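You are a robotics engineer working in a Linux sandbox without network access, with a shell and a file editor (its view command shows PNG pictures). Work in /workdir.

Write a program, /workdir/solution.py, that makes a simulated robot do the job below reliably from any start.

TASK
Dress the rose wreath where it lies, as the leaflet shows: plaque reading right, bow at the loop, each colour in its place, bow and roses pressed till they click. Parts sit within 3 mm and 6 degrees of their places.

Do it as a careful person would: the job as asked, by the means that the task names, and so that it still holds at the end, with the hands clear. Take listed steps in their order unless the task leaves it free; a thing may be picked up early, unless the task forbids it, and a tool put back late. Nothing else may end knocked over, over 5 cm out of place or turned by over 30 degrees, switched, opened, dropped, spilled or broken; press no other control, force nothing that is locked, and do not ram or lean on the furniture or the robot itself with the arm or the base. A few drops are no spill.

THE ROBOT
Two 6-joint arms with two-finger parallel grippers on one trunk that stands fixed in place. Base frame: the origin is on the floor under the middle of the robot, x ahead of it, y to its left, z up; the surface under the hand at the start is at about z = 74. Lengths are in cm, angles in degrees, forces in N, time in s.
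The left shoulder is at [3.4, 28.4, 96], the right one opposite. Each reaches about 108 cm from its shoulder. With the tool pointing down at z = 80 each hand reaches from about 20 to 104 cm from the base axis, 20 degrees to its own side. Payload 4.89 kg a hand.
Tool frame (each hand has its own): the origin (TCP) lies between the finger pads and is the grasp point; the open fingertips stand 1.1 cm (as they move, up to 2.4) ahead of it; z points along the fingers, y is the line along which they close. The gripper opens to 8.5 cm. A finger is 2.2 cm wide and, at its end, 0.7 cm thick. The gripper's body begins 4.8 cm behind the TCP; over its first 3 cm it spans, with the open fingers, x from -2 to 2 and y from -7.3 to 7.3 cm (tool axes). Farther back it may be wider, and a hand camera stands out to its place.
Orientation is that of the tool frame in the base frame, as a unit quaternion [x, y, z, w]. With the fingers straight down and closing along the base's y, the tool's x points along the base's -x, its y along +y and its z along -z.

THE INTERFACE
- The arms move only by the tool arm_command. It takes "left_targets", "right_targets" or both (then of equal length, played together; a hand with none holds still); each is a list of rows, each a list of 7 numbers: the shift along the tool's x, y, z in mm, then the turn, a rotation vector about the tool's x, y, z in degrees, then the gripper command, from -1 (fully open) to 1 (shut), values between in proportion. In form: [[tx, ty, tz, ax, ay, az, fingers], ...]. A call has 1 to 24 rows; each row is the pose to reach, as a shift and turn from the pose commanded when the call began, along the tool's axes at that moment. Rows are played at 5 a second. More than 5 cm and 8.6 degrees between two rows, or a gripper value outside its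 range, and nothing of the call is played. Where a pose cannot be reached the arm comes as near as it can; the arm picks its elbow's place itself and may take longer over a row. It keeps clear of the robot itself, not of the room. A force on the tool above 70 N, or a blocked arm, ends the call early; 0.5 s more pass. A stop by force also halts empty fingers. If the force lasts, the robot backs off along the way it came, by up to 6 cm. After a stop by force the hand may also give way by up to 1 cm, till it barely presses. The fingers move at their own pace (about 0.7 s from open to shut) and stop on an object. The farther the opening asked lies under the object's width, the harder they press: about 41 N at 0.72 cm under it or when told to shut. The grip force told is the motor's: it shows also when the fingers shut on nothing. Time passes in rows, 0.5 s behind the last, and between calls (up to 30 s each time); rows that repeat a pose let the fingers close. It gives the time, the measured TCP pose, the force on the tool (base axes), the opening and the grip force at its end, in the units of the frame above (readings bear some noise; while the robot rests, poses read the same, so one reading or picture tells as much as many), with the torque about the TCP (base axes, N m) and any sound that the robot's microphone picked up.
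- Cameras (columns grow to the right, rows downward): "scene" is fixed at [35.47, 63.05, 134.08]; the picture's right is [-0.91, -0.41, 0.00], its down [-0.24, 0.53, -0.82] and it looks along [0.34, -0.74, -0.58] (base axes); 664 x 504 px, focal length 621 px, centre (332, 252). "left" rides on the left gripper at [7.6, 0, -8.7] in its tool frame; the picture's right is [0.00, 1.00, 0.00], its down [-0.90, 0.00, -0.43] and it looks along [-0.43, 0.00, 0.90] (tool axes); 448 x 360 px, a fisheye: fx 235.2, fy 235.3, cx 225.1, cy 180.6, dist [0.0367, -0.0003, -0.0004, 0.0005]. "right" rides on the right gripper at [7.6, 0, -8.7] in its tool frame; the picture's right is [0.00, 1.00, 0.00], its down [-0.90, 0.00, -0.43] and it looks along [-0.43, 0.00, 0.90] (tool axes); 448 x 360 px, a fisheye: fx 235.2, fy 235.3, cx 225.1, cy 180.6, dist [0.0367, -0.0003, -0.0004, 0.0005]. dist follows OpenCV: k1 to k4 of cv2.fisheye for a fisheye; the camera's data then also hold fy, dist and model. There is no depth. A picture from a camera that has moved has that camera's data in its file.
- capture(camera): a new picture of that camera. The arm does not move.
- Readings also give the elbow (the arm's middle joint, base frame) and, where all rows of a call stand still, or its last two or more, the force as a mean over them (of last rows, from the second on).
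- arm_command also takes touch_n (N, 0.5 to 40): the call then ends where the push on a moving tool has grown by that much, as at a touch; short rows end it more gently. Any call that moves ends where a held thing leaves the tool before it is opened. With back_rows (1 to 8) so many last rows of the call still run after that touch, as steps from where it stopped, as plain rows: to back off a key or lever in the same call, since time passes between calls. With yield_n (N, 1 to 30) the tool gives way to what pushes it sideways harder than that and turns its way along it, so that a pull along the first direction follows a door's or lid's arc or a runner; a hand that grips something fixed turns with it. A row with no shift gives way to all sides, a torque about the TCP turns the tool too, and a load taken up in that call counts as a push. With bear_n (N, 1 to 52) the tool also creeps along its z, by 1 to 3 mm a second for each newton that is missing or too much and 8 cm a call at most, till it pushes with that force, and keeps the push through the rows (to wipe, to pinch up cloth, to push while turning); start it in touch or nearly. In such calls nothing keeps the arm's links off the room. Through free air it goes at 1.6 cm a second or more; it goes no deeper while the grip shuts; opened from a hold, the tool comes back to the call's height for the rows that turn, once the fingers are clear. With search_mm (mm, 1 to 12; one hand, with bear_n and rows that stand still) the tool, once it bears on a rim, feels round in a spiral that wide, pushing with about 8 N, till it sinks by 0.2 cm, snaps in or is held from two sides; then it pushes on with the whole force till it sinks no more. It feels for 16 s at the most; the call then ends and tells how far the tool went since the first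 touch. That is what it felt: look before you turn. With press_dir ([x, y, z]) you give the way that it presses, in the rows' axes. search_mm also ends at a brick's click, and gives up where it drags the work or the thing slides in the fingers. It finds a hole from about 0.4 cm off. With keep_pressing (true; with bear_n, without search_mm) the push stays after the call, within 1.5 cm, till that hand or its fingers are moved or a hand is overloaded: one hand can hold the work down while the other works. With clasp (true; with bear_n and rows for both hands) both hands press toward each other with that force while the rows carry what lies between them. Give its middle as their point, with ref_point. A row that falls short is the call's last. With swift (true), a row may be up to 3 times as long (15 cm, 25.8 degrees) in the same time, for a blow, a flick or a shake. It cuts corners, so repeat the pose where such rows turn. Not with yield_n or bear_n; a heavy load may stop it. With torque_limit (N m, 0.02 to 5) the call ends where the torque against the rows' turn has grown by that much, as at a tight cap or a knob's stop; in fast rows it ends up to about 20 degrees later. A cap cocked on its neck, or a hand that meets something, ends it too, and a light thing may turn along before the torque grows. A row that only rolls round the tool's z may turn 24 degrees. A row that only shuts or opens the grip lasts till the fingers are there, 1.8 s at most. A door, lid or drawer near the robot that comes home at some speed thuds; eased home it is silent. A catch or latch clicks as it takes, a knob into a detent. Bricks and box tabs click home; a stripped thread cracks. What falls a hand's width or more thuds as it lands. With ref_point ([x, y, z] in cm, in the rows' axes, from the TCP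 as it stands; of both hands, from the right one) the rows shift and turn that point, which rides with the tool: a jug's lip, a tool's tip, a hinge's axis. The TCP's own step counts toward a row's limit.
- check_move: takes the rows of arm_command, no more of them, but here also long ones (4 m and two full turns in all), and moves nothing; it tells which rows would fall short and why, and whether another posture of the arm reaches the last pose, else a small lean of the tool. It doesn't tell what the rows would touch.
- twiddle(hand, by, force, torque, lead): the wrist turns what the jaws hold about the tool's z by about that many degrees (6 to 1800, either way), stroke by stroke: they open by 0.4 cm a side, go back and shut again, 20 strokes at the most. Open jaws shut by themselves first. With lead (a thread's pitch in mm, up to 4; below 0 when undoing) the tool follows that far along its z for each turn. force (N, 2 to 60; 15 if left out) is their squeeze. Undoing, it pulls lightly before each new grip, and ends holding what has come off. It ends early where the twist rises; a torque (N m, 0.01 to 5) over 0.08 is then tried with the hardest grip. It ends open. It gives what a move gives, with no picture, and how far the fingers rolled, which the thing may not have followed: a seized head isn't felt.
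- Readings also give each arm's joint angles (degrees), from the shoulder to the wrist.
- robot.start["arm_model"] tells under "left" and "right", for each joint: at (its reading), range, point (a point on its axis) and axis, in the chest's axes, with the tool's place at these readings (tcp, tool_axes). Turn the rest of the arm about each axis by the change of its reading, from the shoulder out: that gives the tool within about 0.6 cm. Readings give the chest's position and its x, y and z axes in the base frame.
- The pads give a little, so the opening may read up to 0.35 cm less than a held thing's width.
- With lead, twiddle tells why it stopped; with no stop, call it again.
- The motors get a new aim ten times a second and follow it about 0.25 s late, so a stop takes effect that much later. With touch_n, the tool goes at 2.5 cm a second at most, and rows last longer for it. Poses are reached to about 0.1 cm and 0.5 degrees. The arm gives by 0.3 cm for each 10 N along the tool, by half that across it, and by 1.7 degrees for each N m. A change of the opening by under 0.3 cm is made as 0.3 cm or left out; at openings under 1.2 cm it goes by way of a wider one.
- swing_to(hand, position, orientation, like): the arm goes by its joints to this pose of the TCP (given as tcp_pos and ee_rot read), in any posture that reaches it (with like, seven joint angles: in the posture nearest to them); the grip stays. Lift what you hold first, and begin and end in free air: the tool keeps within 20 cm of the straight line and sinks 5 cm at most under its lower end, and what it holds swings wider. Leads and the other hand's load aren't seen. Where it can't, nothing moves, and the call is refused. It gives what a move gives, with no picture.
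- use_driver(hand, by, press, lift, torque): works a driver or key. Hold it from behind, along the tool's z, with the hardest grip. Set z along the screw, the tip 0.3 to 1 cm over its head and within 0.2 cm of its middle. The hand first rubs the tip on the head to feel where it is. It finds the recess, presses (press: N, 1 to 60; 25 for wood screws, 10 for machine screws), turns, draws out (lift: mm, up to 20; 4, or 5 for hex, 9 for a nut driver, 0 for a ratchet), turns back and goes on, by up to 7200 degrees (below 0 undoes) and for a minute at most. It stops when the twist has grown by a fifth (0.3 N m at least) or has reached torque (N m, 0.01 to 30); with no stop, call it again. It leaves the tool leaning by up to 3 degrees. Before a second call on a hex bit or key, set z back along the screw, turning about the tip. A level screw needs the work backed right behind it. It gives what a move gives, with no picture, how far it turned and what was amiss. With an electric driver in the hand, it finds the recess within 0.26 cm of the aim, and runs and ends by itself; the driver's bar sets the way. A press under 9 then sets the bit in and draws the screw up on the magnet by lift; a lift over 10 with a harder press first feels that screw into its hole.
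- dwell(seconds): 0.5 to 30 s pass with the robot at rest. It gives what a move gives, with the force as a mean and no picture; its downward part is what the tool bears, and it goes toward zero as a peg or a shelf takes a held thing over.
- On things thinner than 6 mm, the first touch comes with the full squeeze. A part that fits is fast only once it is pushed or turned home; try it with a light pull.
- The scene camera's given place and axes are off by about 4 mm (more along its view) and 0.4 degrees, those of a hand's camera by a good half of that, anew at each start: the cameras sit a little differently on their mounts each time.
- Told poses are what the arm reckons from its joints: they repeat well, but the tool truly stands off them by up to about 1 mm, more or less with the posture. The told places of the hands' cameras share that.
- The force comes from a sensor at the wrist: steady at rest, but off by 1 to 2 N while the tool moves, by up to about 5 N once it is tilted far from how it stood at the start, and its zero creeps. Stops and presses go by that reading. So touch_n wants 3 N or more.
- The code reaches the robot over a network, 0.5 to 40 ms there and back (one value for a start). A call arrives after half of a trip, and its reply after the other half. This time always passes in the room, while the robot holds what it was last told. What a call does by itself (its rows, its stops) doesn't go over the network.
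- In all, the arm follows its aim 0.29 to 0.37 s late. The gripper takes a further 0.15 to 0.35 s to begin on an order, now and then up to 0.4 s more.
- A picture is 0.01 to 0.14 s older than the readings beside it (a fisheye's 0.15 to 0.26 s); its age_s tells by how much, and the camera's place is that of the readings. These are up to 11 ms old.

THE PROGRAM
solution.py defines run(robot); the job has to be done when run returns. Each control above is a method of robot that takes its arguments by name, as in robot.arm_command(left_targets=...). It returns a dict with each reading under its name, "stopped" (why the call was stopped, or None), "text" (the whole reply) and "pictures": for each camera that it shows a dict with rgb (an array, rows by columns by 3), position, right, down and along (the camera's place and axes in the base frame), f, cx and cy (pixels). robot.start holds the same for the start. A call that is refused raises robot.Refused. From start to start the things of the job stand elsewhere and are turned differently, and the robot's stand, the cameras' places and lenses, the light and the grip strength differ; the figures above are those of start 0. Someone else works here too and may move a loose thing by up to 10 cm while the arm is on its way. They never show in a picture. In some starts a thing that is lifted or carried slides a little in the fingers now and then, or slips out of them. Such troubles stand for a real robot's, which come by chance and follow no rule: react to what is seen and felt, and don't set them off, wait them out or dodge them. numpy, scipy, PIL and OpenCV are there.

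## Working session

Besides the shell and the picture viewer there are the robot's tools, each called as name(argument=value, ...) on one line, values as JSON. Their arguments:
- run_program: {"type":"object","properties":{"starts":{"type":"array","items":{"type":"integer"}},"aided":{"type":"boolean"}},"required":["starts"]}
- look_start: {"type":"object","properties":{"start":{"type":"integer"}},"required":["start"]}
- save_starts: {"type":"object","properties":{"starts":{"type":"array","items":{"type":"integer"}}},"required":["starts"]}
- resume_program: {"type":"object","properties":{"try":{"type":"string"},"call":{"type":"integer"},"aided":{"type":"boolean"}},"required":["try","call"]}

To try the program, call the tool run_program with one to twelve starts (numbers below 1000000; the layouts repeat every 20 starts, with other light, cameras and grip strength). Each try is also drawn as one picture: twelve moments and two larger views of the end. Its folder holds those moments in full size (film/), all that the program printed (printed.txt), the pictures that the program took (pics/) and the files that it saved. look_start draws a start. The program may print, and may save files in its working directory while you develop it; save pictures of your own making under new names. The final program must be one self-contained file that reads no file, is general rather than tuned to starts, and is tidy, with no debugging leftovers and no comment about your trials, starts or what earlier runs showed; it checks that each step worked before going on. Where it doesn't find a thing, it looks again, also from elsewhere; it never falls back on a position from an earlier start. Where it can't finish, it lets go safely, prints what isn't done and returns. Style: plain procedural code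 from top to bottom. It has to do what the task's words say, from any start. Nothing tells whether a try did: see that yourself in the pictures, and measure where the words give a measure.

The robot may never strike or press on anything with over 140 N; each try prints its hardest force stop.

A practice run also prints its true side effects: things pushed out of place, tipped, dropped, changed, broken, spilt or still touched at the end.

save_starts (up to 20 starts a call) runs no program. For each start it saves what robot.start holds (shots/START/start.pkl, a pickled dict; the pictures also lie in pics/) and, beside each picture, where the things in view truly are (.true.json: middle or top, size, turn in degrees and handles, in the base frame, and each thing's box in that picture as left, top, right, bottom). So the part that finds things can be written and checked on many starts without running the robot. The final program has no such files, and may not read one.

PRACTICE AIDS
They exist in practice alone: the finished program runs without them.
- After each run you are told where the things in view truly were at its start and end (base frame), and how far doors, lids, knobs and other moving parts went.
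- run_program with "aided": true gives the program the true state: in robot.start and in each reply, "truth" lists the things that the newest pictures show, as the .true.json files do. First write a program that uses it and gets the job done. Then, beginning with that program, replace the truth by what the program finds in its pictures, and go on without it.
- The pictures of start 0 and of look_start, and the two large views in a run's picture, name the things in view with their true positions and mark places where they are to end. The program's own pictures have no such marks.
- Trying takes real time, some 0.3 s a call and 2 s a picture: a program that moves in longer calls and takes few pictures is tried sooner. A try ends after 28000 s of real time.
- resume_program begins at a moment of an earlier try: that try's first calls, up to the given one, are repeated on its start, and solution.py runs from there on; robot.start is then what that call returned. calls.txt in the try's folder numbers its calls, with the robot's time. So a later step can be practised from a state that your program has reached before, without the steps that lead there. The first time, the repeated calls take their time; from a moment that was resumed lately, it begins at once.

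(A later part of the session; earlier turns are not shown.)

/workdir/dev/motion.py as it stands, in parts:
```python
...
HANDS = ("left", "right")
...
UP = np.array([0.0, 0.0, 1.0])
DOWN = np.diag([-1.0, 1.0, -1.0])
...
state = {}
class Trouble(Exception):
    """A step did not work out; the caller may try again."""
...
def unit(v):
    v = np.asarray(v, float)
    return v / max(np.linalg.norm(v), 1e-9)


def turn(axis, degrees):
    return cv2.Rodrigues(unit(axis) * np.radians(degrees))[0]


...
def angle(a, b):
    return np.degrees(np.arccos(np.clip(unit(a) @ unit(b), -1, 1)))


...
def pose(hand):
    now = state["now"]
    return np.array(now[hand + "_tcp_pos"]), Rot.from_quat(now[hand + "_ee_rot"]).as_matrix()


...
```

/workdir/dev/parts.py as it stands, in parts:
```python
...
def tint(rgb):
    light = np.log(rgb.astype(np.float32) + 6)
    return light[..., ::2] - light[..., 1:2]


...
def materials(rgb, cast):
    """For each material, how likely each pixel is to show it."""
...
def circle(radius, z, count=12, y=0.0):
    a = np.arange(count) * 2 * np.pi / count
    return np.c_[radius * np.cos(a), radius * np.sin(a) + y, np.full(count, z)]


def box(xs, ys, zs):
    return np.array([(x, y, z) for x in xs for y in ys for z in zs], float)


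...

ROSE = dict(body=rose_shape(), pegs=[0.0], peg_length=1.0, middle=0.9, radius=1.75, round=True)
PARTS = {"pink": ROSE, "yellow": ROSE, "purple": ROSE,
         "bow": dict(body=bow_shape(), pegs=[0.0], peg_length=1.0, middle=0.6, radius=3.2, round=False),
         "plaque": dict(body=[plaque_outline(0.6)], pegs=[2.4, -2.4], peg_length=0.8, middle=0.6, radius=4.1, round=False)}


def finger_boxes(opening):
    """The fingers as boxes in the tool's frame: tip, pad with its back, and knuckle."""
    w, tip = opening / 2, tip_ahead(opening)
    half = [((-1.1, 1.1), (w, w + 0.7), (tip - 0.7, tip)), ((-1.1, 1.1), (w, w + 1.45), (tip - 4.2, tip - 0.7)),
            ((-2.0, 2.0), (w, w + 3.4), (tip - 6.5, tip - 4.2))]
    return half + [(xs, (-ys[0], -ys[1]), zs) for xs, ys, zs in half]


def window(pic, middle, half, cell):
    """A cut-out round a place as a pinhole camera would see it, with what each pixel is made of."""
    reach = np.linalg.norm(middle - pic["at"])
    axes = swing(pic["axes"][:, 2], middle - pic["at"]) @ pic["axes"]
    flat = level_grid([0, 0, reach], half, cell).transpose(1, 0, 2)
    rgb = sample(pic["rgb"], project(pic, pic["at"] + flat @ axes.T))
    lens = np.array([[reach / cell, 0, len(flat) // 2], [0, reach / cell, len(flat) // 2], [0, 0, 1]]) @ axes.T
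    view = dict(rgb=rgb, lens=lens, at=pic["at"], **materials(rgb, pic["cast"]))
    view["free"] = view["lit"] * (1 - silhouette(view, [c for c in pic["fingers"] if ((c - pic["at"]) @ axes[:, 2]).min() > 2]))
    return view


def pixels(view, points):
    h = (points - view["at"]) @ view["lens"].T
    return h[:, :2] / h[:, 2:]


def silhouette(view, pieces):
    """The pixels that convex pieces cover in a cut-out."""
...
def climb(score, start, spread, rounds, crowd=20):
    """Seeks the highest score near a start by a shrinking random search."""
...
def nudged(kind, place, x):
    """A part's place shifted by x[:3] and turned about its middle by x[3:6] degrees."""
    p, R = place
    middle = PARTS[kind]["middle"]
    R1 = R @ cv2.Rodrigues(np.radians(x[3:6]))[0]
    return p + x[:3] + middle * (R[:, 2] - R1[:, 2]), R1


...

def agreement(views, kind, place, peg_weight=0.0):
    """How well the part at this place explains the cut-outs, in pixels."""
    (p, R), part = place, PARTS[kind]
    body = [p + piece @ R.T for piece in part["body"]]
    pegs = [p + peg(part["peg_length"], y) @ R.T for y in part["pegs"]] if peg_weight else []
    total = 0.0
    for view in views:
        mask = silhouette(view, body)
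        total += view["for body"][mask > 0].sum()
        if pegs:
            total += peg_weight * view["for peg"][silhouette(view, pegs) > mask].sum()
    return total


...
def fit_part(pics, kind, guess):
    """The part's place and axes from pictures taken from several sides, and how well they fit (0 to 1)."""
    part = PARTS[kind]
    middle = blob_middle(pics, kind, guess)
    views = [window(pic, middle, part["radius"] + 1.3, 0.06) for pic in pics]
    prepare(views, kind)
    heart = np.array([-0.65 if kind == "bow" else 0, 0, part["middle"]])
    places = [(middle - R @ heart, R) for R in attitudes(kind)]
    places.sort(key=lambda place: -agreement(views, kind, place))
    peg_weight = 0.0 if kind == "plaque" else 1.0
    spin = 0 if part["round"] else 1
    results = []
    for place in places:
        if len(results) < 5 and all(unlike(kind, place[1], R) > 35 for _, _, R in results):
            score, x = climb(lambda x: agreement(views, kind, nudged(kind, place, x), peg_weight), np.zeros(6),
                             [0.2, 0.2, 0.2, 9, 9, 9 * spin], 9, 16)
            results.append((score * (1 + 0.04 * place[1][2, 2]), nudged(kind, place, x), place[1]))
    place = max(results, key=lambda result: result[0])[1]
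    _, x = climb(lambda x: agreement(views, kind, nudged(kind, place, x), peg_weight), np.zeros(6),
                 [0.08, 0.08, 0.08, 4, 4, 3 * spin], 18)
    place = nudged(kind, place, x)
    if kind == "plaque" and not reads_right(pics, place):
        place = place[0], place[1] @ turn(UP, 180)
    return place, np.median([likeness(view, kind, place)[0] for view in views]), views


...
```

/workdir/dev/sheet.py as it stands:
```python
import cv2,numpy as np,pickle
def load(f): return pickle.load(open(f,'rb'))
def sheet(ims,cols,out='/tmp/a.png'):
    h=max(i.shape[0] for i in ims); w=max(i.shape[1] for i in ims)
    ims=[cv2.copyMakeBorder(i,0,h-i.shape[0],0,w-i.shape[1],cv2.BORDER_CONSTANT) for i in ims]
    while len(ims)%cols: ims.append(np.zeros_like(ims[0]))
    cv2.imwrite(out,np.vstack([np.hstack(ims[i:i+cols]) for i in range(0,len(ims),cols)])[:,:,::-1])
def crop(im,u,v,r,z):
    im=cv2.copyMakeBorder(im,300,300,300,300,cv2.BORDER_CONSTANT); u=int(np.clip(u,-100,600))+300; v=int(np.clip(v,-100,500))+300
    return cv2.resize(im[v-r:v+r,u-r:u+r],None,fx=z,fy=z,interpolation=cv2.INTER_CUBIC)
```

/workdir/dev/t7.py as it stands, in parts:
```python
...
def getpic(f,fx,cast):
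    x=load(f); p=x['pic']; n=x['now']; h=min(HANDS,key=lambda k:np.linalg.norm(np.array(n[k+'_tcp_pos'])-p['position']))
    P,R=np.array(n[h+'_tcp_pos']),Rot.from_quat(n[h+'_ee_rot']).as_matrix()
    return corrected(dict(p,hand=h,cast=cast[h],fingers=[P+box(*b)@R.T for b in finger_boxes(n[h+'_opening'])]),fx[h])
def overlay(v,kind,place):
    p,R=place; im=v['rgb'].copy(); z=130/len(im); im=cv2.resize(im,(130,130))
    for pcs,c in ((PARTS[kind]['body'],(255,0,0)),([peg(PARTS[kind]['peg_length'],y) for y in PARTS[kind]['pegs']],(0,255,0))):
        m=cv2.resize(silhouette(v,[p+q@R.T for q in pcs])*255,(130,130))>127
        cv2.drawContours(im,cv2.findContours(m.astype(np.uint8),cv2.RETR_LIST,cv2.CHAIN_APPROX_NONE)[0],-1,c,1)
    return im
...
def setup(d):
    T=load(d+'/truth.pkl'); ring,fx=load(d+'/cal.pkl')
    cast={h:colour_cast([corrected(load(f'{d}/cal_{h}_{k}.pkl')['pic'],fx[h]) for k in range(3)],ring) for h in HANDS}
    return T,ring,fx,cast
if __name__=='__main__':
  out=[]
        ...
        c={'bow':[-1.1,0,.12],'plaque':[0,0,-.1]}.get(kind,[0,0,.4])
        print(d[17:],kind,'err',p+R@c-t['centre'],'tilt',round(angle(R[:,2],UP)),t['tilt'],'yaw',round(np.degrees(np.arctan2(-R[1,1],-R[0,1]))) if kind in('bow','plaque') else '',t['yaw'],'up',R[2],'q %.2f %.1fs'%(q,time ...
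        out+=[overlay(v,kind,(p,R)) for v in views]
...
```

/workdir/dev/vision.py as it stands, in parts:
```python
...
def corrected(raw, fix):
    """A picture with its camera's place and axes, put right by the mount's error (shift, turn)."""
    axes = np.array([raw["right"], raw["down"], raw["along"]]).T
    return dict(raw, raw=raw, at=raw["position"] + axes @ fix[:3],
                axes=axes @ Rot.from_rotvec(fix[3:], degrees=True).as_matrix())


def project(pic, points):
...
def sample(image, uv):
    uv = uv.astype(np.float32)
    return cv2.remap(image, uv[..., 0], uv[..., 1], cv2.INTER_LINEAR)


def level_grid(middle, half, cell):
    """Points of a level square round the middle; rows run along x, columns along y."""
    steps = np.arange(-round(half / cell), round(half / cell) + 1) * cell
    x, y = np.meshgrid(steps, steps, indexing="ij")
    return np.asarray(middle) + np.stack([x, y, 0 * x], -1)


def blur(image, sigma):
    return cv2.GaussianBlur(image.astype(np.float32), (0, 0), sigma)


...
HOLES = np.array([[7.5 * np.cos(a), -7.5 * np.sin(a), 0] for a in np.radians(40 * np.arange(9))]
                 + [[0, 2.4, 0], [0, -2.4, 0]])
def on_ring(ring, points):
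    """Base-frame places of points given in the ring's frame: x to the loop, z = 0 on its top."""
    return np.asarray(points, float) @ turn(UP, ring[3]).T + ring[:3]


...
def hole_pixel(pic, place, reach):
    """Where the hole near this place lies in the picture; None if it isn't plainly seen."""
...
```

View /tmp/a.png

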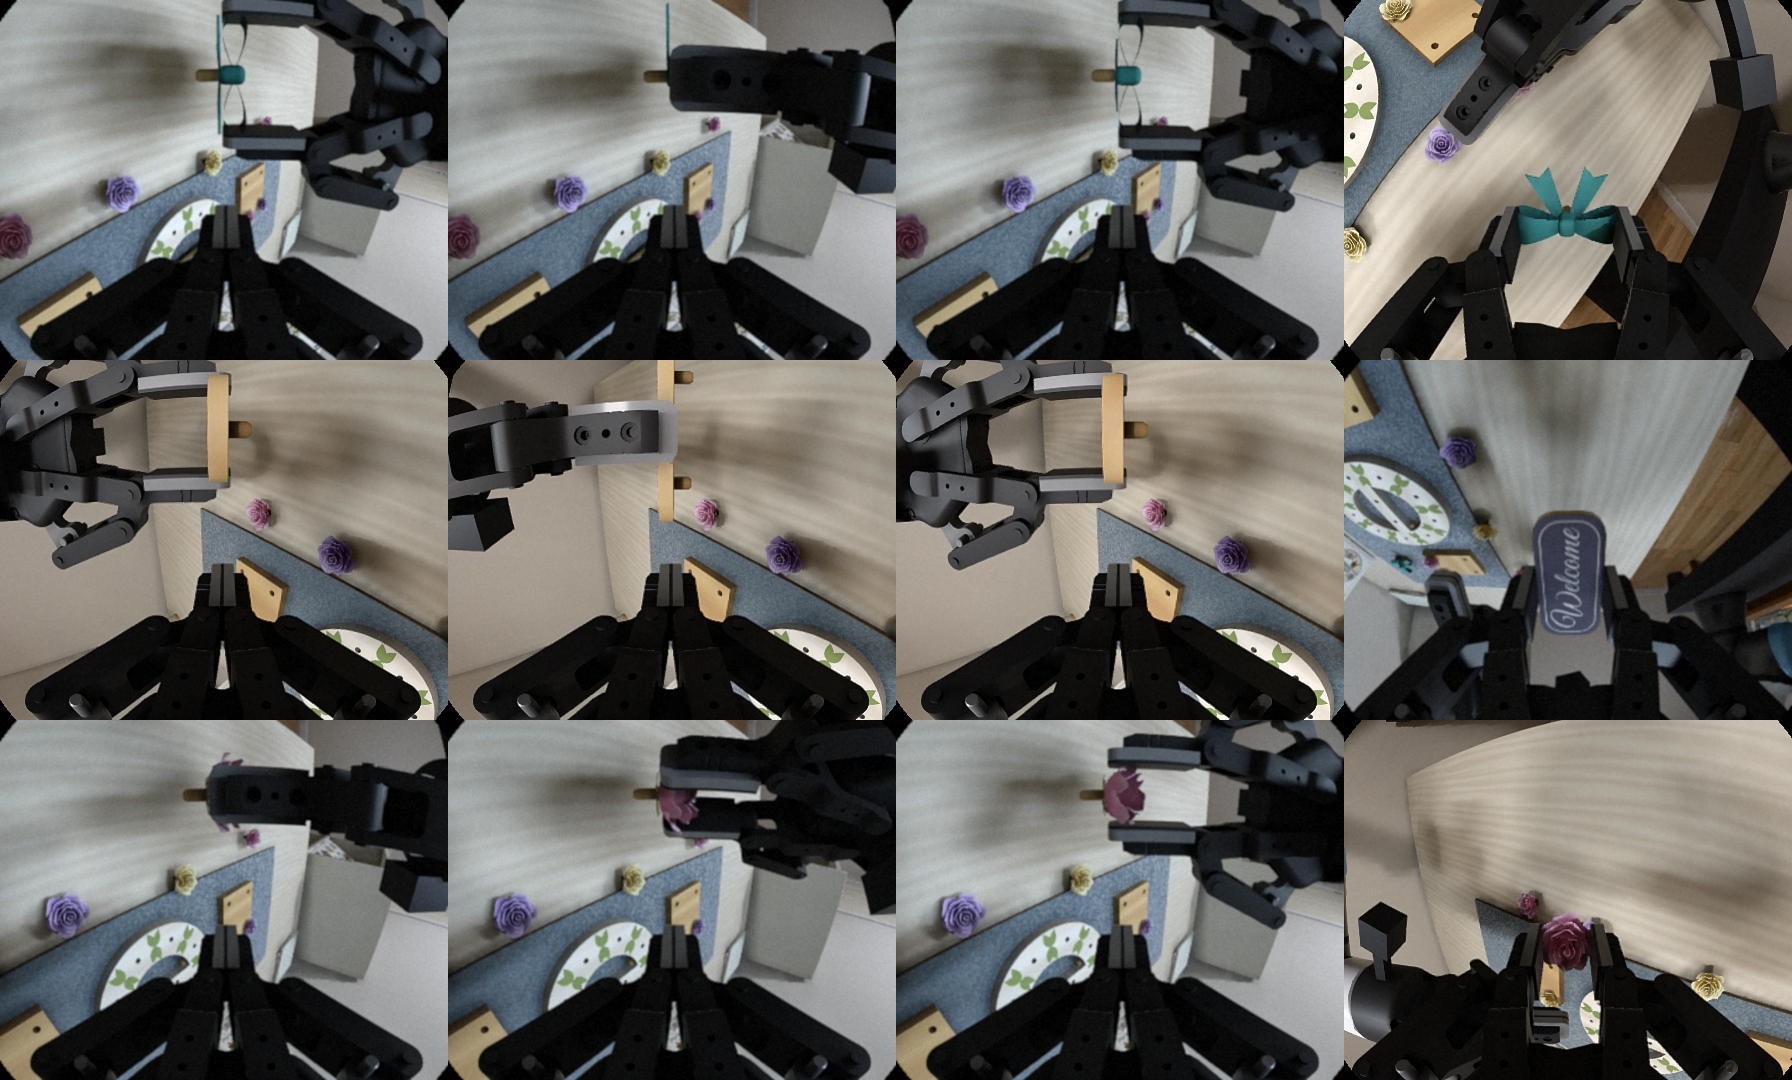

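```bash
cd /workdir/dev; python3 - <<'E'
import re
s=open('parts.py').read()
# hand mask in the raw picture instead of per-window silhouettes
s=s.replace('''def window(pic, middle, half, cell):''','''def unhidden(pic, hand_pose, opening):
    """The pixels of a hand's picture that its own gripper leaves free."""
    p, R = hand_pose
    mask = np.ones(pic["rgb"].shape[:2], np.uint8)
    for sides in finger_boxes(opening) + [PALM]:
        corners = project(pic, p + box(*[np.linspace(*ends, 4) for ends in sides]) @ R.T)
        cv2.fillConvexPoly(mask, cv2.convexHull(np.round(corners).astype(np.int32)), 0)
    return mask.astype(np.float32)


def window(pic, middle, half, cell):''')
s=s.replace('''    rgb = sample(pic["rgb"], project(pic, pic["at"] + flat @ axes.T))
''','''    uv = project(pic, pic["at"] + flat @ axes.T)
    rgb = sample(pic["rgb"], uv)
''')
s=s.replace('''    view["free"] = view["lit"] * (1 - silhouette(view, [c for c in pic["fingers"] if ((c - pic["at"]) @ axes[:, 2]).min() > 2]))
''','''    view["free"] = view["lit"] * sample(pic["free"], uv)
''')
s=s.replace('''def finger_boxes(opening):''','''PALM = ((-2.0, 2.0), (-7.4, 7.4), (-9.0, -4.8))


def finger_boxes(opening):''')
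s=s.replace('''def agreement(views, kind, place, peg_weight=0.0):
    """How well the part at this place explains the cut-outs, in pixels."""
    (p, R), part = place, PARTS[kind]
    body = [p + piece @ R.T for piece in part["body"]]''','''def agreement(views, kind, place, peg_weight=0.0, swell=0.0):
    """How well the part at this place explains the cut-outs, in pixels. Swell allows for blurred colours."""
    (p, R), part = place, PARTS[kind]
    body = [p + (piece + swell * outward) @ R.T for piece, outward in zip(part["body"], part["outward"])]''')
s=s.replace('''PALM = (''','''for shape in PARTS.values():
    shape["outward"] = [np.array([unit(v) for v in piece - piece.mean(0)]) for piece in shape["body"]]

PALM = (''',1)
s=s.replace('''    _, x = climb(lambda x: agreement(views, kind, nudged(kind, place, x), peg_weight), np.zeros(6),
                 [0.08, 0.08, 0.08, 4, 4, 3 * spin], 18)
''','''    _, x = climb(lambda x: agreement(views, kind, nudged(kind, place, x), peg_weight, x[6]), np.zeros(7),
                 [0.1, 0.1, 0.15, 4, 4, 3 * spin, 0.06], 25, 24)
    state["swell"] = x[6]
''')
open('parts.py','w').write(s)
s=open('t7.py').read()
s=s.replace('''    return corrected(dict(p,hand=h,cast=cast[h],fingers=[P+box(*b)@R.T for b in finger_boxes(n[h+'_opening'])]),fx[h])''','''    pic=corrected(dict(p,hand=h,cast=cast[h]),fx[h]); pic['free']=unhidden(pic,(P,R),n[h+'_opening']); return pic''')
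s=s.replace("""'q %.2f %.1fs'%(q,time.time()-t0))""","""'q %.2f sw %.2f %.1fs'%(q,state['swell'],time.time()-t0))""").replace(",'up',R[2]","")
open('t7.py','w').write(s)
E
python3 t7.py
```

```text
1 plaque err [-0.09  0.02  0.23] tilt 1 0 yaw -19 -19.0 q 0.95 sw -0.00 0.4s
1 pink err [ 0.   -0.01  0.28] tilt 50 51 yaw  106.0 q 0.97 sw 0.04 0.4s
1 pink err [-0.05  0.11  0.01] tilt 9 0 yaw  97.0 q 0.97 sw 0.11 0.4s
1 bow err [-0.18 -0.04  0.17] tilt 29 30 yaw -52 -52.0 q 0.98 sw 0.15 1.2s
11 plaque err [-0.02 -0.09  0.26] tilt 29 27 yaw 179 179.0 q 0.94 sw -0.00 0.4s
11 pink err [ 0.   -0.2   0.26] tilt 7 0 yaw  11.0 q 0.98 sw 0.07 0.4s
11 pink err [-0.08 -0.02  0.17] tilt 6 0 yaw  81.0 q 0.99 sw 0.12 0.4s
11 bow err [-0.19 -0.1   0.36] tilt 30 30 yaw -102 -102.0 q 0.98 sw 0.16 1.2s
14 plaque err [-0.2  -0.03  0.24] tilt 2 0 yaw 55 55.0 q 0.95 sw -0.00 0.4s
14 yellow err [-0.07  0.1   0.  ] tilt 3 0 yaw  -110.0 q 0.82 sw 0.01 0.4s
14 purple err [-0.21 -0.02  0.24] tilt 61 63 yaw  -99.0 q 0.87 sw -0.09 0.3s
14 bow err [-0.1   0.07  0.16] tilt 57 58 yaw 3 3.0 q 0.97 sw 0.15 1.1s
15 plaque err [-0.16 -0.03  0.26] tilt 4 0 yaw 89 89.0 q 0.96 sw 0.04 0.4s
15 yellow err [-0.1   0.09  0.11] tilt 43 51 yaw  -5.0 q 0.83 sw -0.06 0.3s
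15 purple err [ 0.04 -0.07  0.19] tilt 11 0 yaw  10.0 q 0.93 sw 0.00 0.3s
15 pink err [-0.14  0.06  0.12] tilt 29 14 yaw  127.0 q 1.00 sw 0.21 0.4s
15 bow err [-0.04  0.07  0.22] tilt 57 58 yaw -104 -103.0 q 0.91 sw 0.11 1.3s
2 plaque err [-0.09 -0.08  0.29] tilt 30 28 yaw -179 -179.0 q 0.97 sw 0.01 0.5s
2 yellow err [-0.12 -0.09 -0.11] tilt 3 0 yaw  -129.0 q 0.88 sw 0.04 0.4s
2 yellow err [-0.26 -0.12  0.41] tilt 58 51 yaw  -131.0 q 0.93 sw -0.01 0.4s
2 yellow err [-0.19 -0.16  0.28] tilt 55 51 yaw  -78.0 q 0.90 sw -0.03 0.4s
2 bow err [-0.17 -0.19  0.38] tilt 2 0 yaw -42 -42.0 q 0.99 sw 0.13 1.1s
9 plaque err [-0.17 -0.    0.18] tilt 29 27 yaw 11 11.0 q 0.96 sw 0.03 0.4s
9 pink err [-0.17 -0.02  0.17] tilt 3 0 yaw  -88.0 q 0.97 sw 0.06 0.4s
9 yellow err [-0.04  0.12  0.06] tilt 69 63 yaw  -67.0 q 0.91 sw 0.01 0.4s
9 bow err [-0.2   0.16  0.23] tilt 58 58 yaw 71 72.0 q 0.97 sw 0.19 1.2s
```

```bash
cd /workdir/dev; cat > t8.py <<'E'
exec(open('t7.py').read().split("if __name__")[0])
rows=[]
for d in sorted(glob.glob('../runs/005_*')):
    T,ring,fx,cast=setup(d)
    pts=np.r_[on_ring(ring,HOLES),on_ring(np.r_[ring[:3],0],[[x,y,-.1] for x in(.5,-6.5) for y in(15,21,-15,-21)])]
    for f in sorted(glob.glob(d+'/part_*')+glob.glob(d+'/cal_*_*')+glob.glob(d+'/over_*')):
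        pic=getpic(f,fx,cast)
        for i,p in enumerate(pts):
            uv0=project(pic,p)
            if not(10<uv0[0]<438 and 10<uv0[1]<350) or np.linalg.norm(p-pic['at'])>32: continue
            uv=hole_pixel(pic,p,.4)
            if uv is None: continue
            c=uv0-[pic['cx'],pic['cy']]; r=np.linalg.norm(c)
            rows.append((f.split('/')[-1][0],i>10,r,(uv-uv0)@c/r,np.linalg.norm(p-pic['at']),angle(pic['at']-p,UP)))
import itertools
for k in 'cpo':
  for blk in (False,True):
    for lo in (0,60,100,140,180):
        a=np.array([r[2:] for r in rows if r[0]==k and r[1]==blk and lo<=r[2]<lo+(60 if lo==0 else 40)])
        if len(a)>2: print(k,'block' if blk else 'ring',lo,len(a),'radial px %.2f +- %.2f'%(a[:,1].mean(),a[:,1].std()),'dist %.0f zen %.0f'%(a[:,2].mean(),a[:,3].mean()))
E
python3 t8.py
```

```text
c ring 0 123 radial px 0.18 +- 0.49 dist 22 zen 47
c ring 60 271 radial px -0.01 +- 0.51 dist 20 zen 38
p ring 0 12 radial px 0.61 +- 0.98 dist 19 zen 29
p ring 60 29 radial px 1.08 +- 0.69 dist 21 zen 37
p ring 100 45 radial px 1.65 +- 0.93 dist 22 zen 39
p ring 140 81 radial px 2.17 +- 0.89 dist 24 zen 43
p ring 180 97 radial px 2.25 +- 0.86 dist 25 zen 47
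p block 180 3 radial px -0.01 +- 0.96 dist 22 zen 39
o ring 140 8 radial px 2.03 +- 0.62 dist 32 zen 29
```

```bash
cd /workdir/dev; cat > t9.py <<'E'
exec(open('t7.py').read().split("if __name__")[0])
for d in sorted(glob.glob('../runs/005_*')):
    T,ring,fx,cast=setup(d)
    for h in HANDS:
        S=[]
        for f in sorted(glob.glob(d+'/part_*')+glob.glob(d+'/cal_*_*')+glob.glob(d+'/over_*')):
            pic=getpic(f,fx,cast)
            if pic['hand']!=h: continue
            for i,p in enumerate(on_ring(ring,HOLES)):
                uv0=project(pic,p)
                if not(10<uv0[0]<438 and 10<uv0[1]<350) or np.linalg.norm(p-pic['at'])>34: continue
                uv=hole_pixel(pic,p,.5)
                if uv is not None: S.append((pic['raw'],i,uv,f.split('/')[-1]))
        def res(x,mode):
            out=[]
            for raw,i,uv,_ in S:
                r=dict(raw); 
                if mode&1: r['f']=r['f']*(1+x[10]/100); r['fy']=r['fy']*(1+x[10]/100)
                if mode&2: r['dist']=[r['dist'][0]+x[11]/100,*r['dist'][1:]]
                out.append(project(corrected(r,x[4:10]),on_ring(x[:4],HOLES[i]))-uv)
            return np.r_[np.ravel(out),x[4:]*.1]
        o=[]
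        for mode in (0,1,2):
            r=least_squares(res,np.r_[ring,fx[h],0,0],args=(mode,),loss='soft_l1',f_scale=.5)
            o.append(f'rms {np.sqrt(np.mean(r.fun**2)):.2f} z {r.x[2]:.2f} al {r.x[6]:.2f} x {r.x[10]+r.x[11]:.2f}')
        print(d[17:],h,len(S),' | '.join(o), 'f',round(S[0][0]['f'],1))
E
python3 t9.py; python3 -c "
import json;print(json.load(open('../shots/1/pics/000_left.json')))
import pickle;p=pickle.load(open('../runs/005_start1/part_0_0.pkl','rb'))['pic'];print({k:v for k,v in p.items() if k!='rgb'})"
```

```text
1 left 55 rms 0.56 z 76.46 al -0.10 x 0.00 | rms 0.56 z 76.46 al -0.16 x 0.27 | rms 0.56 z 76.44 al -0.12 x 0.47 f 235.2
1 right 56 rms 0.62 z 76.34 al -0.26 x 0.00 | rms 0.63 z 76.34 al -0.30 x 0.15 | rms 0.63 z 76.28 al -0.30 x 0.99 f 235.2
11 left 56 rms 0.59 z 76.45 al 0.50 x 0.00 | rms 0.60 z 76.44 al 0.44 x 0.35 | rms 0.59 z 76.40 al 0.49 x 0.74 f 235.2
11 right 67 rms 0.63 z 76.54 al -1.19 x 0.00 | rms 0.63 z 76.55 al -1.28 x 0.44 | rms 0.62 z 76.52 al -1.22 x 0.54 f 235.2
14 left 62 rms 0.53 z 76.00 al 0.19 x 0.00 | rms 0.53 z 75.99 al 0.04 x 0.73 | rms 0.50 z 75.98 al 0.13 x 1.12 f 235.2
14 right 55 rms 0.58 z 76.25 al 0.13 x 0.00 | rms 0.59 z 76.24 al 0.02 x 0.56 | rms 0.56 z 76.21 al 0.07 x 1.24 f 235.2
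15 left 79 rms 0.54 z 76.41 al -0.25 x 0.00 | rms 0.54 z 76.41 al -0.30 x 0.23 | rms 0.54 z 76.41 al -0.25 x 0.12 f 235.2
15 right 58 rms 0.59 z 76.24 al -0.06 x 0.00 | rms 0.60 z 76.21 al -0.28 x 1.11 | rms 0.57 z 76.19 al -0.11 x 1.35 f 235.2
2 left 54 rms 0.51 z 76.12 al 0.06 x 0.00 | rms 0.50 z 76.10 al -0.19 x 1.20 | rms 0.48 z 76.08 al 0.02 x 1.03 f 235.2
2 right 74 rms 0.55 z 76.62 al 0.07 x 0.00 | rms 0.55 z 76.63 al -0.02 x 0.43 | rms 0.55 z 76.61 al 0.05 x 0.33 f 235.2
9 left 63 rms 0.64 z 76.24 al -0.08 x 0.00 | rms 0.64 z 76.25 al -0.07 x -0.07 | rms 0.65 z 76.23 al -0.09 x 0.24 f 235.2
9 right 52 rms 0.60 z 76.28 al -0.05 x 0.00 | rms 0.59 z 76.25 al -0.34 x 1.43 | rms 0.55 z 76.20 al -0.13 x 1.61 f 235.2
{'position': [51.84, 11.3, 108.9], 'right': [0.0002, 1.0, -0.0002], 'down': [0.902, -0.0001, 0.4318], 'along': [0.4318, -0.0003, -0.902], 'f': 235.2, 'cx': 225.1, 'cy': 180.6, 'fy': 235.3, 'dist': [0.0367, -0.0003, -0.0004, 0.0005], 'model': 'fisheye', 'age_s': 0.185}
{'position': array([ 82.35, -30.14,  92.25]), 'right': array([0.0011, 1.    , 0.0015]), 'down': array([ 0.9011, -0.0017,  0.4337]), 'along': array([ 4.337e-01,  9.000e-04, -9.011e-01]), 'f': 235.2, 'cx': 225.1, 'cy': 180.6, 'fy': 235.3, 'dist': array([ 0.0367, -0.0003, -0.0004,  0.0005]), 'model': 'fisheye', 'age_s': 0.199}
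```

```bash
cd /workdir/dev; cat > t9.py <<'E'
exec(open('t7.py').read().split("if __name__")[0])
G={}
for d in sorted(glob.glob('../runs/005_*')):
    T,ring,fx,cast=setup(d)
    for f in sorted(glob.glob(d+'/part_*')+glob.glob(d+'/cal_*_*')+glob.glob(d+'/over_*')):
        pic=getpic(f,fx,cast); h=pic['hand']; n=load(f)['now']
        P,R=np.array(n[h+'_tcp_pos']),Rot.from_quat(n[h+'_ee_rot']).as_matrix()
        lag=R.T@(pic['position']-P)
        for i,p in enumerate(on_ring(ring,HOLES)):
            uv0=project(pic,p)
            if not(10<uv0[0]<438 and 10<uv0[1]<350) or np.linalg.norm(p-pic['at'])>34: continue
            uv=hole_pixel(pic,p,.5)
            if uv is None: continue
            r=least_squares(lambda x:project(pic,p+[*x,0])-uv,[0,0]).x
            away=unit(np.r_[(p-pic['at'])[:2]]); name=f.split('/')[-1]
            G.setdefault((name[0],h,name[-5]),[]).append([r@away,r@[-away[1],away[0]],*r,angle(pic['at']-p,UP),*(uv-uv0),*uv0,*lag])
for k in sorted(G): print(k,len(G[k]),np.mean(G[k],0))
E
python3 t9.py
```

```text
('c', 'left', '0') 66 [ -0.04  -0.02  -0.04   0.03  45.11  -0.3   -0.36 226.16 174.16   7.58   0.02  -8.73]
('c', 'left', '1') 66 [ -0.01   0.02  -0.01   0.02  31.85   0.26  -0.09 225.32 174.95   7.57   0.02  -8.72]
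('c', 'left', '2') 66 [  0.04   0.01   0.     0.04  45.22   0.08   0.36 225.28 173.9    7.53   0.01  -8.72]
('c', 'right', '0') 66 [ -0.04  -0.01  -0.01  -0.04  44.86  -0.04  -0.39 225.24 172.95   7.58  -0.02  -8.78]
('c', 'right', '1') 65 [  0.01  -0.01   0.01  -0.02  31.51  -0.21   0.09 225.47 173.59   7.55  -0.04  -8.76]
('c', 'right', '2') 66 [  0.04   0.03   0.04  -0.03  44.56   0.31   0.35 227.4  171.13   7.52  -0.01  -8.75]
('o', 'left', '0') 18 [ 0.22 -0.12 -0.13 -0.23 31.78 -1.63 -0.77 91.02 77.75  7.56  0.03 -8.74]
('o', 'right', '0') 17 [  0.27   0.16  -0.18   0.26  31.62   1.84  -1.08 357.81  75.93   7.57  -0.03  -8.77]
('p', 'left', '0') 82 [  0.15  -0.09  -0.02  -0.13  40.49  -1.19  -0.43 120.46 171.42   7.57   0.03  -8.73]
('p', 'left', '1') 54 [  0.2   -0.12   0.    -0.21  48.59  -1.62  -0.29  70.16 187.27   7.57   0.03  -8.72]
('p', 'left', '2') 17 [  0.3   -0.17   0.01  -0.34  53.8   -2.18  -0.19  41.35 211.09   7.57   0.01  -8.74]
('p', 'right', '0') 14 [  0.39   0.2   -0.05   0.39  53.12   2.46  -0.62 415.71 174.75   7.56  -0.03  -8.77]
('p', 'right', '1') 62 [  0.28   0.14  -0.04   0.28  45.02   2.24  -0.66 383.07 154.95   7.55  -0.04  -8.77]
('p', 'right', '2') 72 [  0.16   0.11  -0.06   0.15  37.55   1.39  -0.84 337.08 142.81   7.56  -0.04  -8.77]
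```

```bash
cd /workdir/dev; cat > seek.py <<'E'


def spot_parts(pics, middle, half):
    """The parts that the pictures show round a place, as (kind, place, strength), the plainest first."""
    cell, layers = 0.2, []
    maps = [materials(pic["rgb"], pic["cast"]) for pic in pics]
    for height in (-1.0, -0.3, 0.4):
        grid = level_grid(middle + height * UP, half, cell)
        shown, seen = {kind: 0 for kind in PARTS}, 0
        for pic, colours in zip(pics, maps):
            uv, rays = project(pic, grid), grid - pic["at"]
            weight = sample(pic["free"], uv) * np.clip(-rays[..., 2] / np.linalg.norm(rays, axis=-1) - 0.5, 0, 0.2) * 5
            seen = seen + weight * sample(colours["lit"], uv)
            shown = {kind: shown[kind] + weight * sample(colours[kind], uv) for kind in PARTS}
        layers.append((grid, {kind: blur(shown[kind], PARTS[kind]["blob"] / cell)
                              / np.maximum(blur(seen, PARTS[kind]["blob"] / cell), 0.5) for kind in PARTS}))
    found = []
    for kind in PARTS:
        strength = np.array([shares[kind] for _, shares in layers])
        places = np.array([grid for grid, _ in layers])
        for _ in range(12):
            best = np.unravel_index(np.argmax(strength), strength.shape)
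            if strength[best] < 0.25:
                break
            found.append((kind, places[best], float(strength[best])))
            strength[np.linalg.norm(places[..., :2] - places[best][:2], axis=-1) < PARTS[kind]["radius"] + 1.3] = 0
    return sorted(found, key=lambda part: -part[2])
E
sed -i 's/middle=0.9, radius=1.75, round=True/middle=0.9, radius=1.75, blob=0.9, round=True/; s/middle=0.6, radius=3.2, round=False/middle=0.6, radius=3.2, blob=1.0, round=False/; s/middle=0.6, radius=4.1, round=False/middle=0.6, radius=4.1, blob=1.5, round=False/' parts.py
cat > t10.py <<'E'
exec(open('t7.py').read().split("if __name__")[0]); exec(open('seek.py').read())
ims=[]
for d in sorted(glob.glob('../runs/005_*')):
    T,ring,fx,cast=setup(d); t0=time.time()
    pics=[getpic(f,fx,cast) for f in sorted(glob.glob(d+'/over_*'))]
    F=spot_parts(pics,ring[:3],42); o=[]; bad=[]
    for k,p,s in F:
        if p[0]-ring[0]>20: continue
        e=[np.linalg.norm(p[:2]-t['centre'][:2]) for t in T if k in t['name']]
        (o if min(e)<2.2 else bad).append(f'{k[:2]} {s:.2f} '+(f'e{min(e):.1f}' if min(e)<2.2 else str((p-ring[:3]).round(0))))
    print(d[17:],'%.1fs'%(time.time()-t0),len(o),', '.join(o),'\n   BAD',', '.join(bad))
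    ims+= [p['rgb'] for p in pics[:4:3]]
sheet(ims,4)
E
python3 t10.py
```

```text
1 1.6s 10 bo 0.87 e0.5, pi 0.83 e0.1, pi 0.83 e0.2, pu 0.81 e0.1, pu 0.80 e0.1, pl 0.77 e0.3, ye 0.77 e0.1, ye 0.76 e0.1, ye 0.76 e0.3, pi 0.74 e0.4 
   BAD pl 0.27 [ 17. -16.  -1.]
11 1.4s 10 bo 0.87 e0.4, pi 0.87 e0.3, pi 0.82 e0.3, pi 0.81 e0.1, pu 0.78 e0.3, pu 0.78 e0.1, ye 0.77 e0.1, ye 0.76 e0.1, ye 0.76 e0.3, pl 0.62 e0.8 
   BAD 
14 1.6s 10 pi 0.88 e0.1, pi 0.87 e0.1, pi 0.83 e0.1, pu 0.81 e0.1, bo 0.80 e1.1, ye 0.79 e0.1, ye 0.77 e0.1, pl 0.75 e0.4, ye 0.75 e0.3, pu 0.62 e0.7 
   BAD bo 0.26 [ 6. 24.  0.]
15 1.2s 10 pi 0.86 e0.1, pi 0.83 e0.1, pi 0.82 e0.1, pu 0.82 e0.1, pu 0.81 e0.1, ye 0.79 e0.1, ye 0.75 e0.1, pl 0.74 e0.3, ye 0.66 e0.2, bo 0.52 e0.4 
   BAD 
2 1.1s 10 bo 0.89 e0.5, pi 0.85 e0.1, pi 0.84 e0.1, pi 0.81 e0.2, pu 0.78 e0.2, pu 0.75 e0.1, ye 0.72 e0.3, ye 0.64 e0.3, ye 0.63 e0.2, pl 0.63 e0.5 
   BAD 
9 1.2s 10 pi 0.85 e0.3, pi 0.84 e0.3, pi 0.82 e0.1, bo 0.82 e0.6, pu 0.79 e0.1, pu 0.77 e0.1, ye 0.73 e0.1, ye 0.71 e0.3, pl 0.65 e0.6, ye 0.61 e0.5 
   BAD 
```

```bash
cd /workdir/dev; python3 - <<'E'
s=open('seek.py').read()
s=s.replace('< PARTS[kind]["radius"] + 1.3]','< 1.75 * PARTS[kind]["radius"]]').replace('< 0.25:','< 0.3:')
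s+='''

def sight_peg(pic, tip, up):
    """Finds a peg, warmer in colour than the table behind it, near where it is thought to be.
    Gives two points on its line: its tip and one further up. None if there is no peg."""
    ray = unit(tip - pic["at"])
    across = unit(np.cross(up, ray))
    along = np.cross(ray, across)
    cell = 0.03
    flat = level_grid([0, 0, 0], 2.4, cell)
    red, blue = np.moveaxis(tint(sample(blur(pic["rgb"], 0.6), project(pic, tip + flat @ [along, across, ray]))), -1, 0)
    warm = red - blue
    warm = np.clip(warm - np.median(warm[:40]), -0.05, 0.45).astype(np.float32)
    near = np.linalg.norm(flat, axis=-1) < 1.5
    best = (0.1, None)
    for slant in np.arange(-40, 41, 2.0):
        s, t, _ = np.moveaxis(level_grid([0, 0, 0], 0.9, cell) @ turn(UP, slant), -1, 0)
        shank = np.clip(s / cell, 0, 1) * np.clip((0.68 - s) / cell, 0, 1)
        zones = [shank * np.clip((half - np.abs(t - middle)) / cell, 0, 1) for middle, half in ((0, 0.25), (0.4, 0.15), (-0.4, 0.15))]
        zones.append(np.clip((0.14 - np.abs(s + 0.12)) / cell, 0, 1) * np.clip((0.22 - np.abs(t)) / cell, 0, 1))
        inside, *outside = [cv2.filter2D(warm, -1, (zone / zone.sum()).astype(np.float32)) for zone in zones]
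        contrast = near * (inside - 0.75 * np.mean(outside, 0) - 0.25 * np.max(outside, 0))
        if contrast.max() > best[0]:
            end = flat[np.unravel_index(np.argmax(contrast), contrast.shape)]
            best = (contrast.max(), tip + np.array([end, end + turn(UP, slant)[:, 0]]) @ [along, across, ray])
    state["contrast"] = best[0]
    return best[1]


def fit_held(kind, held, shots):
    """Where the part sits in the tool's frame, from the pegs as the other hand saw them.
    Each shot is a picture and the holder's pose. What stays put while the holder rolls is the arms' own error."""
    part = PARTS[kind]
    tips = np.array([(0, y, -part["peg_length"]) for y in part["pegs"]])
    sights = []
    for pic, (p, R) in shots:
        for tip in tips:
            line = sight_peg(pic, p + R @ (held[0] + held[1] @ tip), R @ held[1][:, 2])
            if line is None:
                raise Trouble("the held part's peg is not seen")
            sights.append((pic["at"], p, R, tip, line))

    def misfit(x):
        origin, axes = nudged(kind, held, x)
        errors = []
        for eye, p, R, tip, line in sights:
            ray, up = unit(line[0] - eye), R @ axes[:, 2]
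            across = unit(np.cross(line[1] - line[0], ray))
            along = np.cross(ray, across)
            off = p + R @ (origin + axes @ tip) + x[6:] - line[0]
            errors += [off @ across / 0.025, (off @ along - 0.17 * abs(up @ ray)) / 0.05, up @ across / 0.045]
        return np.r_[errors, x / [0.4, 0.4, 0.4, 12, 12, 3, 0.15, 0.15, 0.15]]
    fit = least_squares(misfit, np.zeros(9), loss="soft_l1", f_scale=2.0)
    state["fit"] = fit
    if np.abs(fit.fun[:-9]).max() > 5:
        raise Trouble("the views of the held part disagree")
    return nudged(kind, held, fit.x)
'''
open('seek.py','w').write(s)
E
cat > t11.py <<'E'
exec(open('t7.py').read().split("if __name__")[0]); exec(open('seek.py').read())
def peg_overlay(pic,tip,up):
    line=sight_peg(pic,tip,up); uv0=project(pic,tip).round().astype(int); z=4; r=40
    im=crop(pic['rgb'],*uv0,r,z).copy(); f=lambda p:tuple(np.round((project(pic,p)-uv0+r+.5)*z).astype(int))
    cv2.circle(im,f(tip),3,(0,0,255),1)
    if line is not None: cv2.line(im,f(line[0]),f(line[1]),(0,255,0),1)
    cv2.putText(im,'%.2f'%state['contrast'],(5,20),0,.6,(255,0,0),1); return im
if __name__=='__main__':
  ims=[]
  for kind,h,held,sets in (('bow','left',(np.array([0,0,2.3]),DOWN.T),[(-135,-45,45),(-45,45,135),(-90,0,90)]),('plaque','right',(np.array([0,0,2.1]),(turn(UP,90)@DOWN).T),[(-45,0,45)])):
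    for rolls in sets:
        shots=[]
        for a in rolls:
            x=load(f'../runs/004_start13/{kind}_{a}.pkl'); n=x['now']
            shots.append((corrected(x['pic'],np.zeros(6)),(np.array(n[h+'_tcp_pos']),Rot.from_quat(n[h+'_ee_rot']).as_matrix())))
        t0=time.time(); r=fit_held(kind,held,shots); print(kind,rolls,state['fit'].x,state['fit'].fun[:-9].round(1),time.time()-t0)
        for pic,(p,R) in shots:
            for y in PARTS[kind]['pegs']: ims.append(peg_overlay(pic,p+R@(held[0]+held[1]@[0,y,-PARTS[kind]['peg_length']]),R@held[1][:,2]))
  sheet(ims,5)
E
python3 t11.py
```

```text
bow (-135, -45, 45) [-0.07 -0.05 -0.01  1.22  3.9  -0.    0.02  0.    0.  ] [-0.   0.1  1.5  0.   0.   0.1 -0.  -0.2  1.6] 1.0633230209350586
bow (-45, 45, 135) [-0.09  0.09 -0.   -4.01  4.   -0.    0.   -0.    0.  ] [ 0.   0.1  1.6  0.  -0.2  0.1 -0.   0.1  1.5] 1.0955326557159424
bow (-90, 0, 90) [ 0.01 -0.    0.01  0.01  1.93 -0.    0.06 -0.   -0.  ] [ 0.  -0.   0.8 -0.   0.   0.   0.   0.   0.8] 1.0896873474121094Traceback (most recent call last):
  File "/workdir/dev/t11.py", line 16, in <module>
    t0=time.time(); r=fit_held(kind,held,shots); print(kind,rolls,state['fit'].x,state['fit'].fun[:-9].round(1),time.time()-t0)
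                      ~~~~~~~~^^^^^^^^^^^^^^^^^
  File "<string>", line 83, in fit_held
Trouble: the views of the held part disagree
```

View /tmp/a.png

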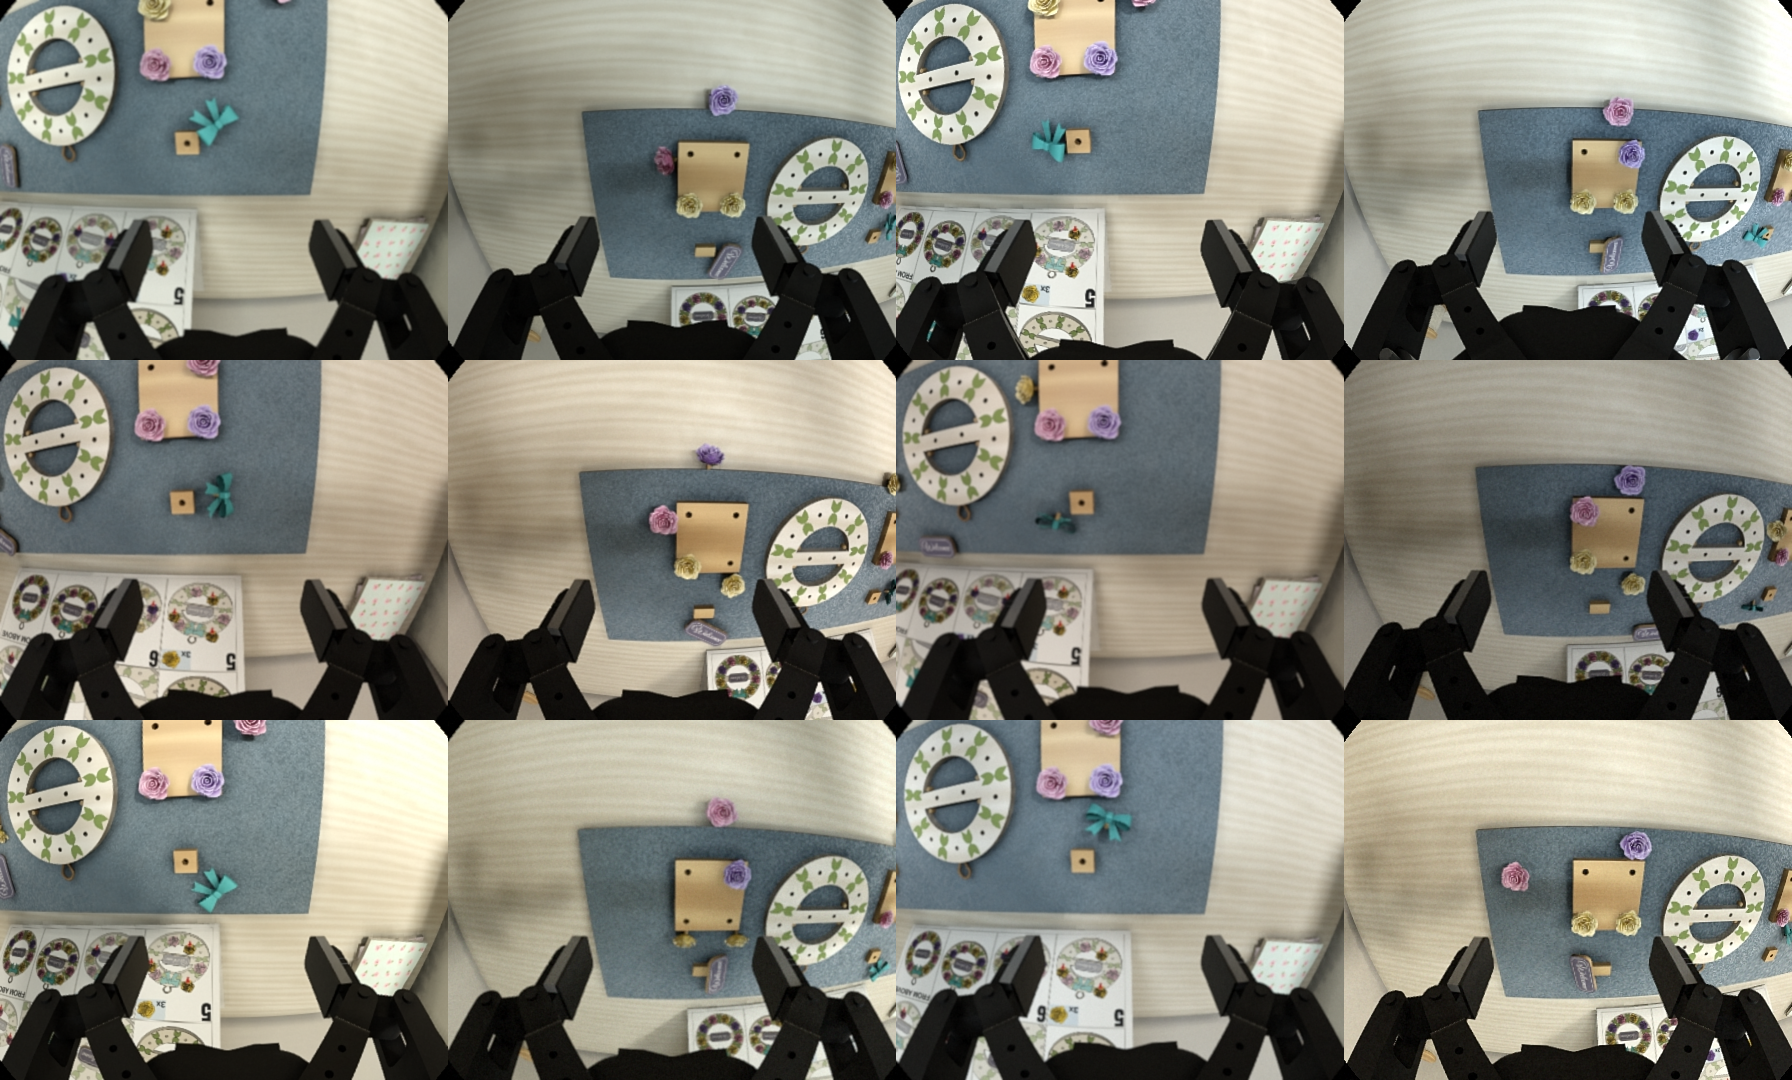

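```bash
cd /workdir/dev; python3 - <<'E'
s=open('t11.py').read()
s=s.replace("t0=time.time(); r=fit_held(kind,held,shots); print","t0=time.time()\n        try: r=fit_held(kind,held,shots)\n        except Trouble as e: print(e)\n        print")
open('t11.py','w').write(s)
E
python3 t11.py
```

```text
bow (-135, -45, 45) [-0.07 -0.05 -0.01  1.22  3.9  -0.    0.02  0.    0.  ] [-0.   0.1  1.5  0.   0.   0.1 -0.  -0.2  1.6] 1.0905194282531738
bow (-45, 45, 135) [-0.09  0.09 -0.   -4.01  4.   -0.    0.   -0.    0.  ] [ 0.   0.1  1.6  0.  -0.2  0.1 -0.   0.1  1.5] 1.1002132892608643
bow (-90, 0, 90) [ 0.01 -0.    0.01  0.01  1.93 -0.    0.06 -0.   -0.  ] [ 0.  -0.   0.8 -0.   0.   0.   0.   0.   0.8] 1.029801607131958
the views of the held part disagree
plaque (-45, 0, 45) [ 0.08 -0.73  0.02 -0.4  36.34  0.54 -0.09  0.17  0.1 ] [-1.2  0.2  7.7  1.5  1.  -3.6  1.3 -0.2 -1.8 -2.4  0.4  3.9 -0.9  1.2  1.7  1.7  0.5 -6.4] 2.150343656539917
```

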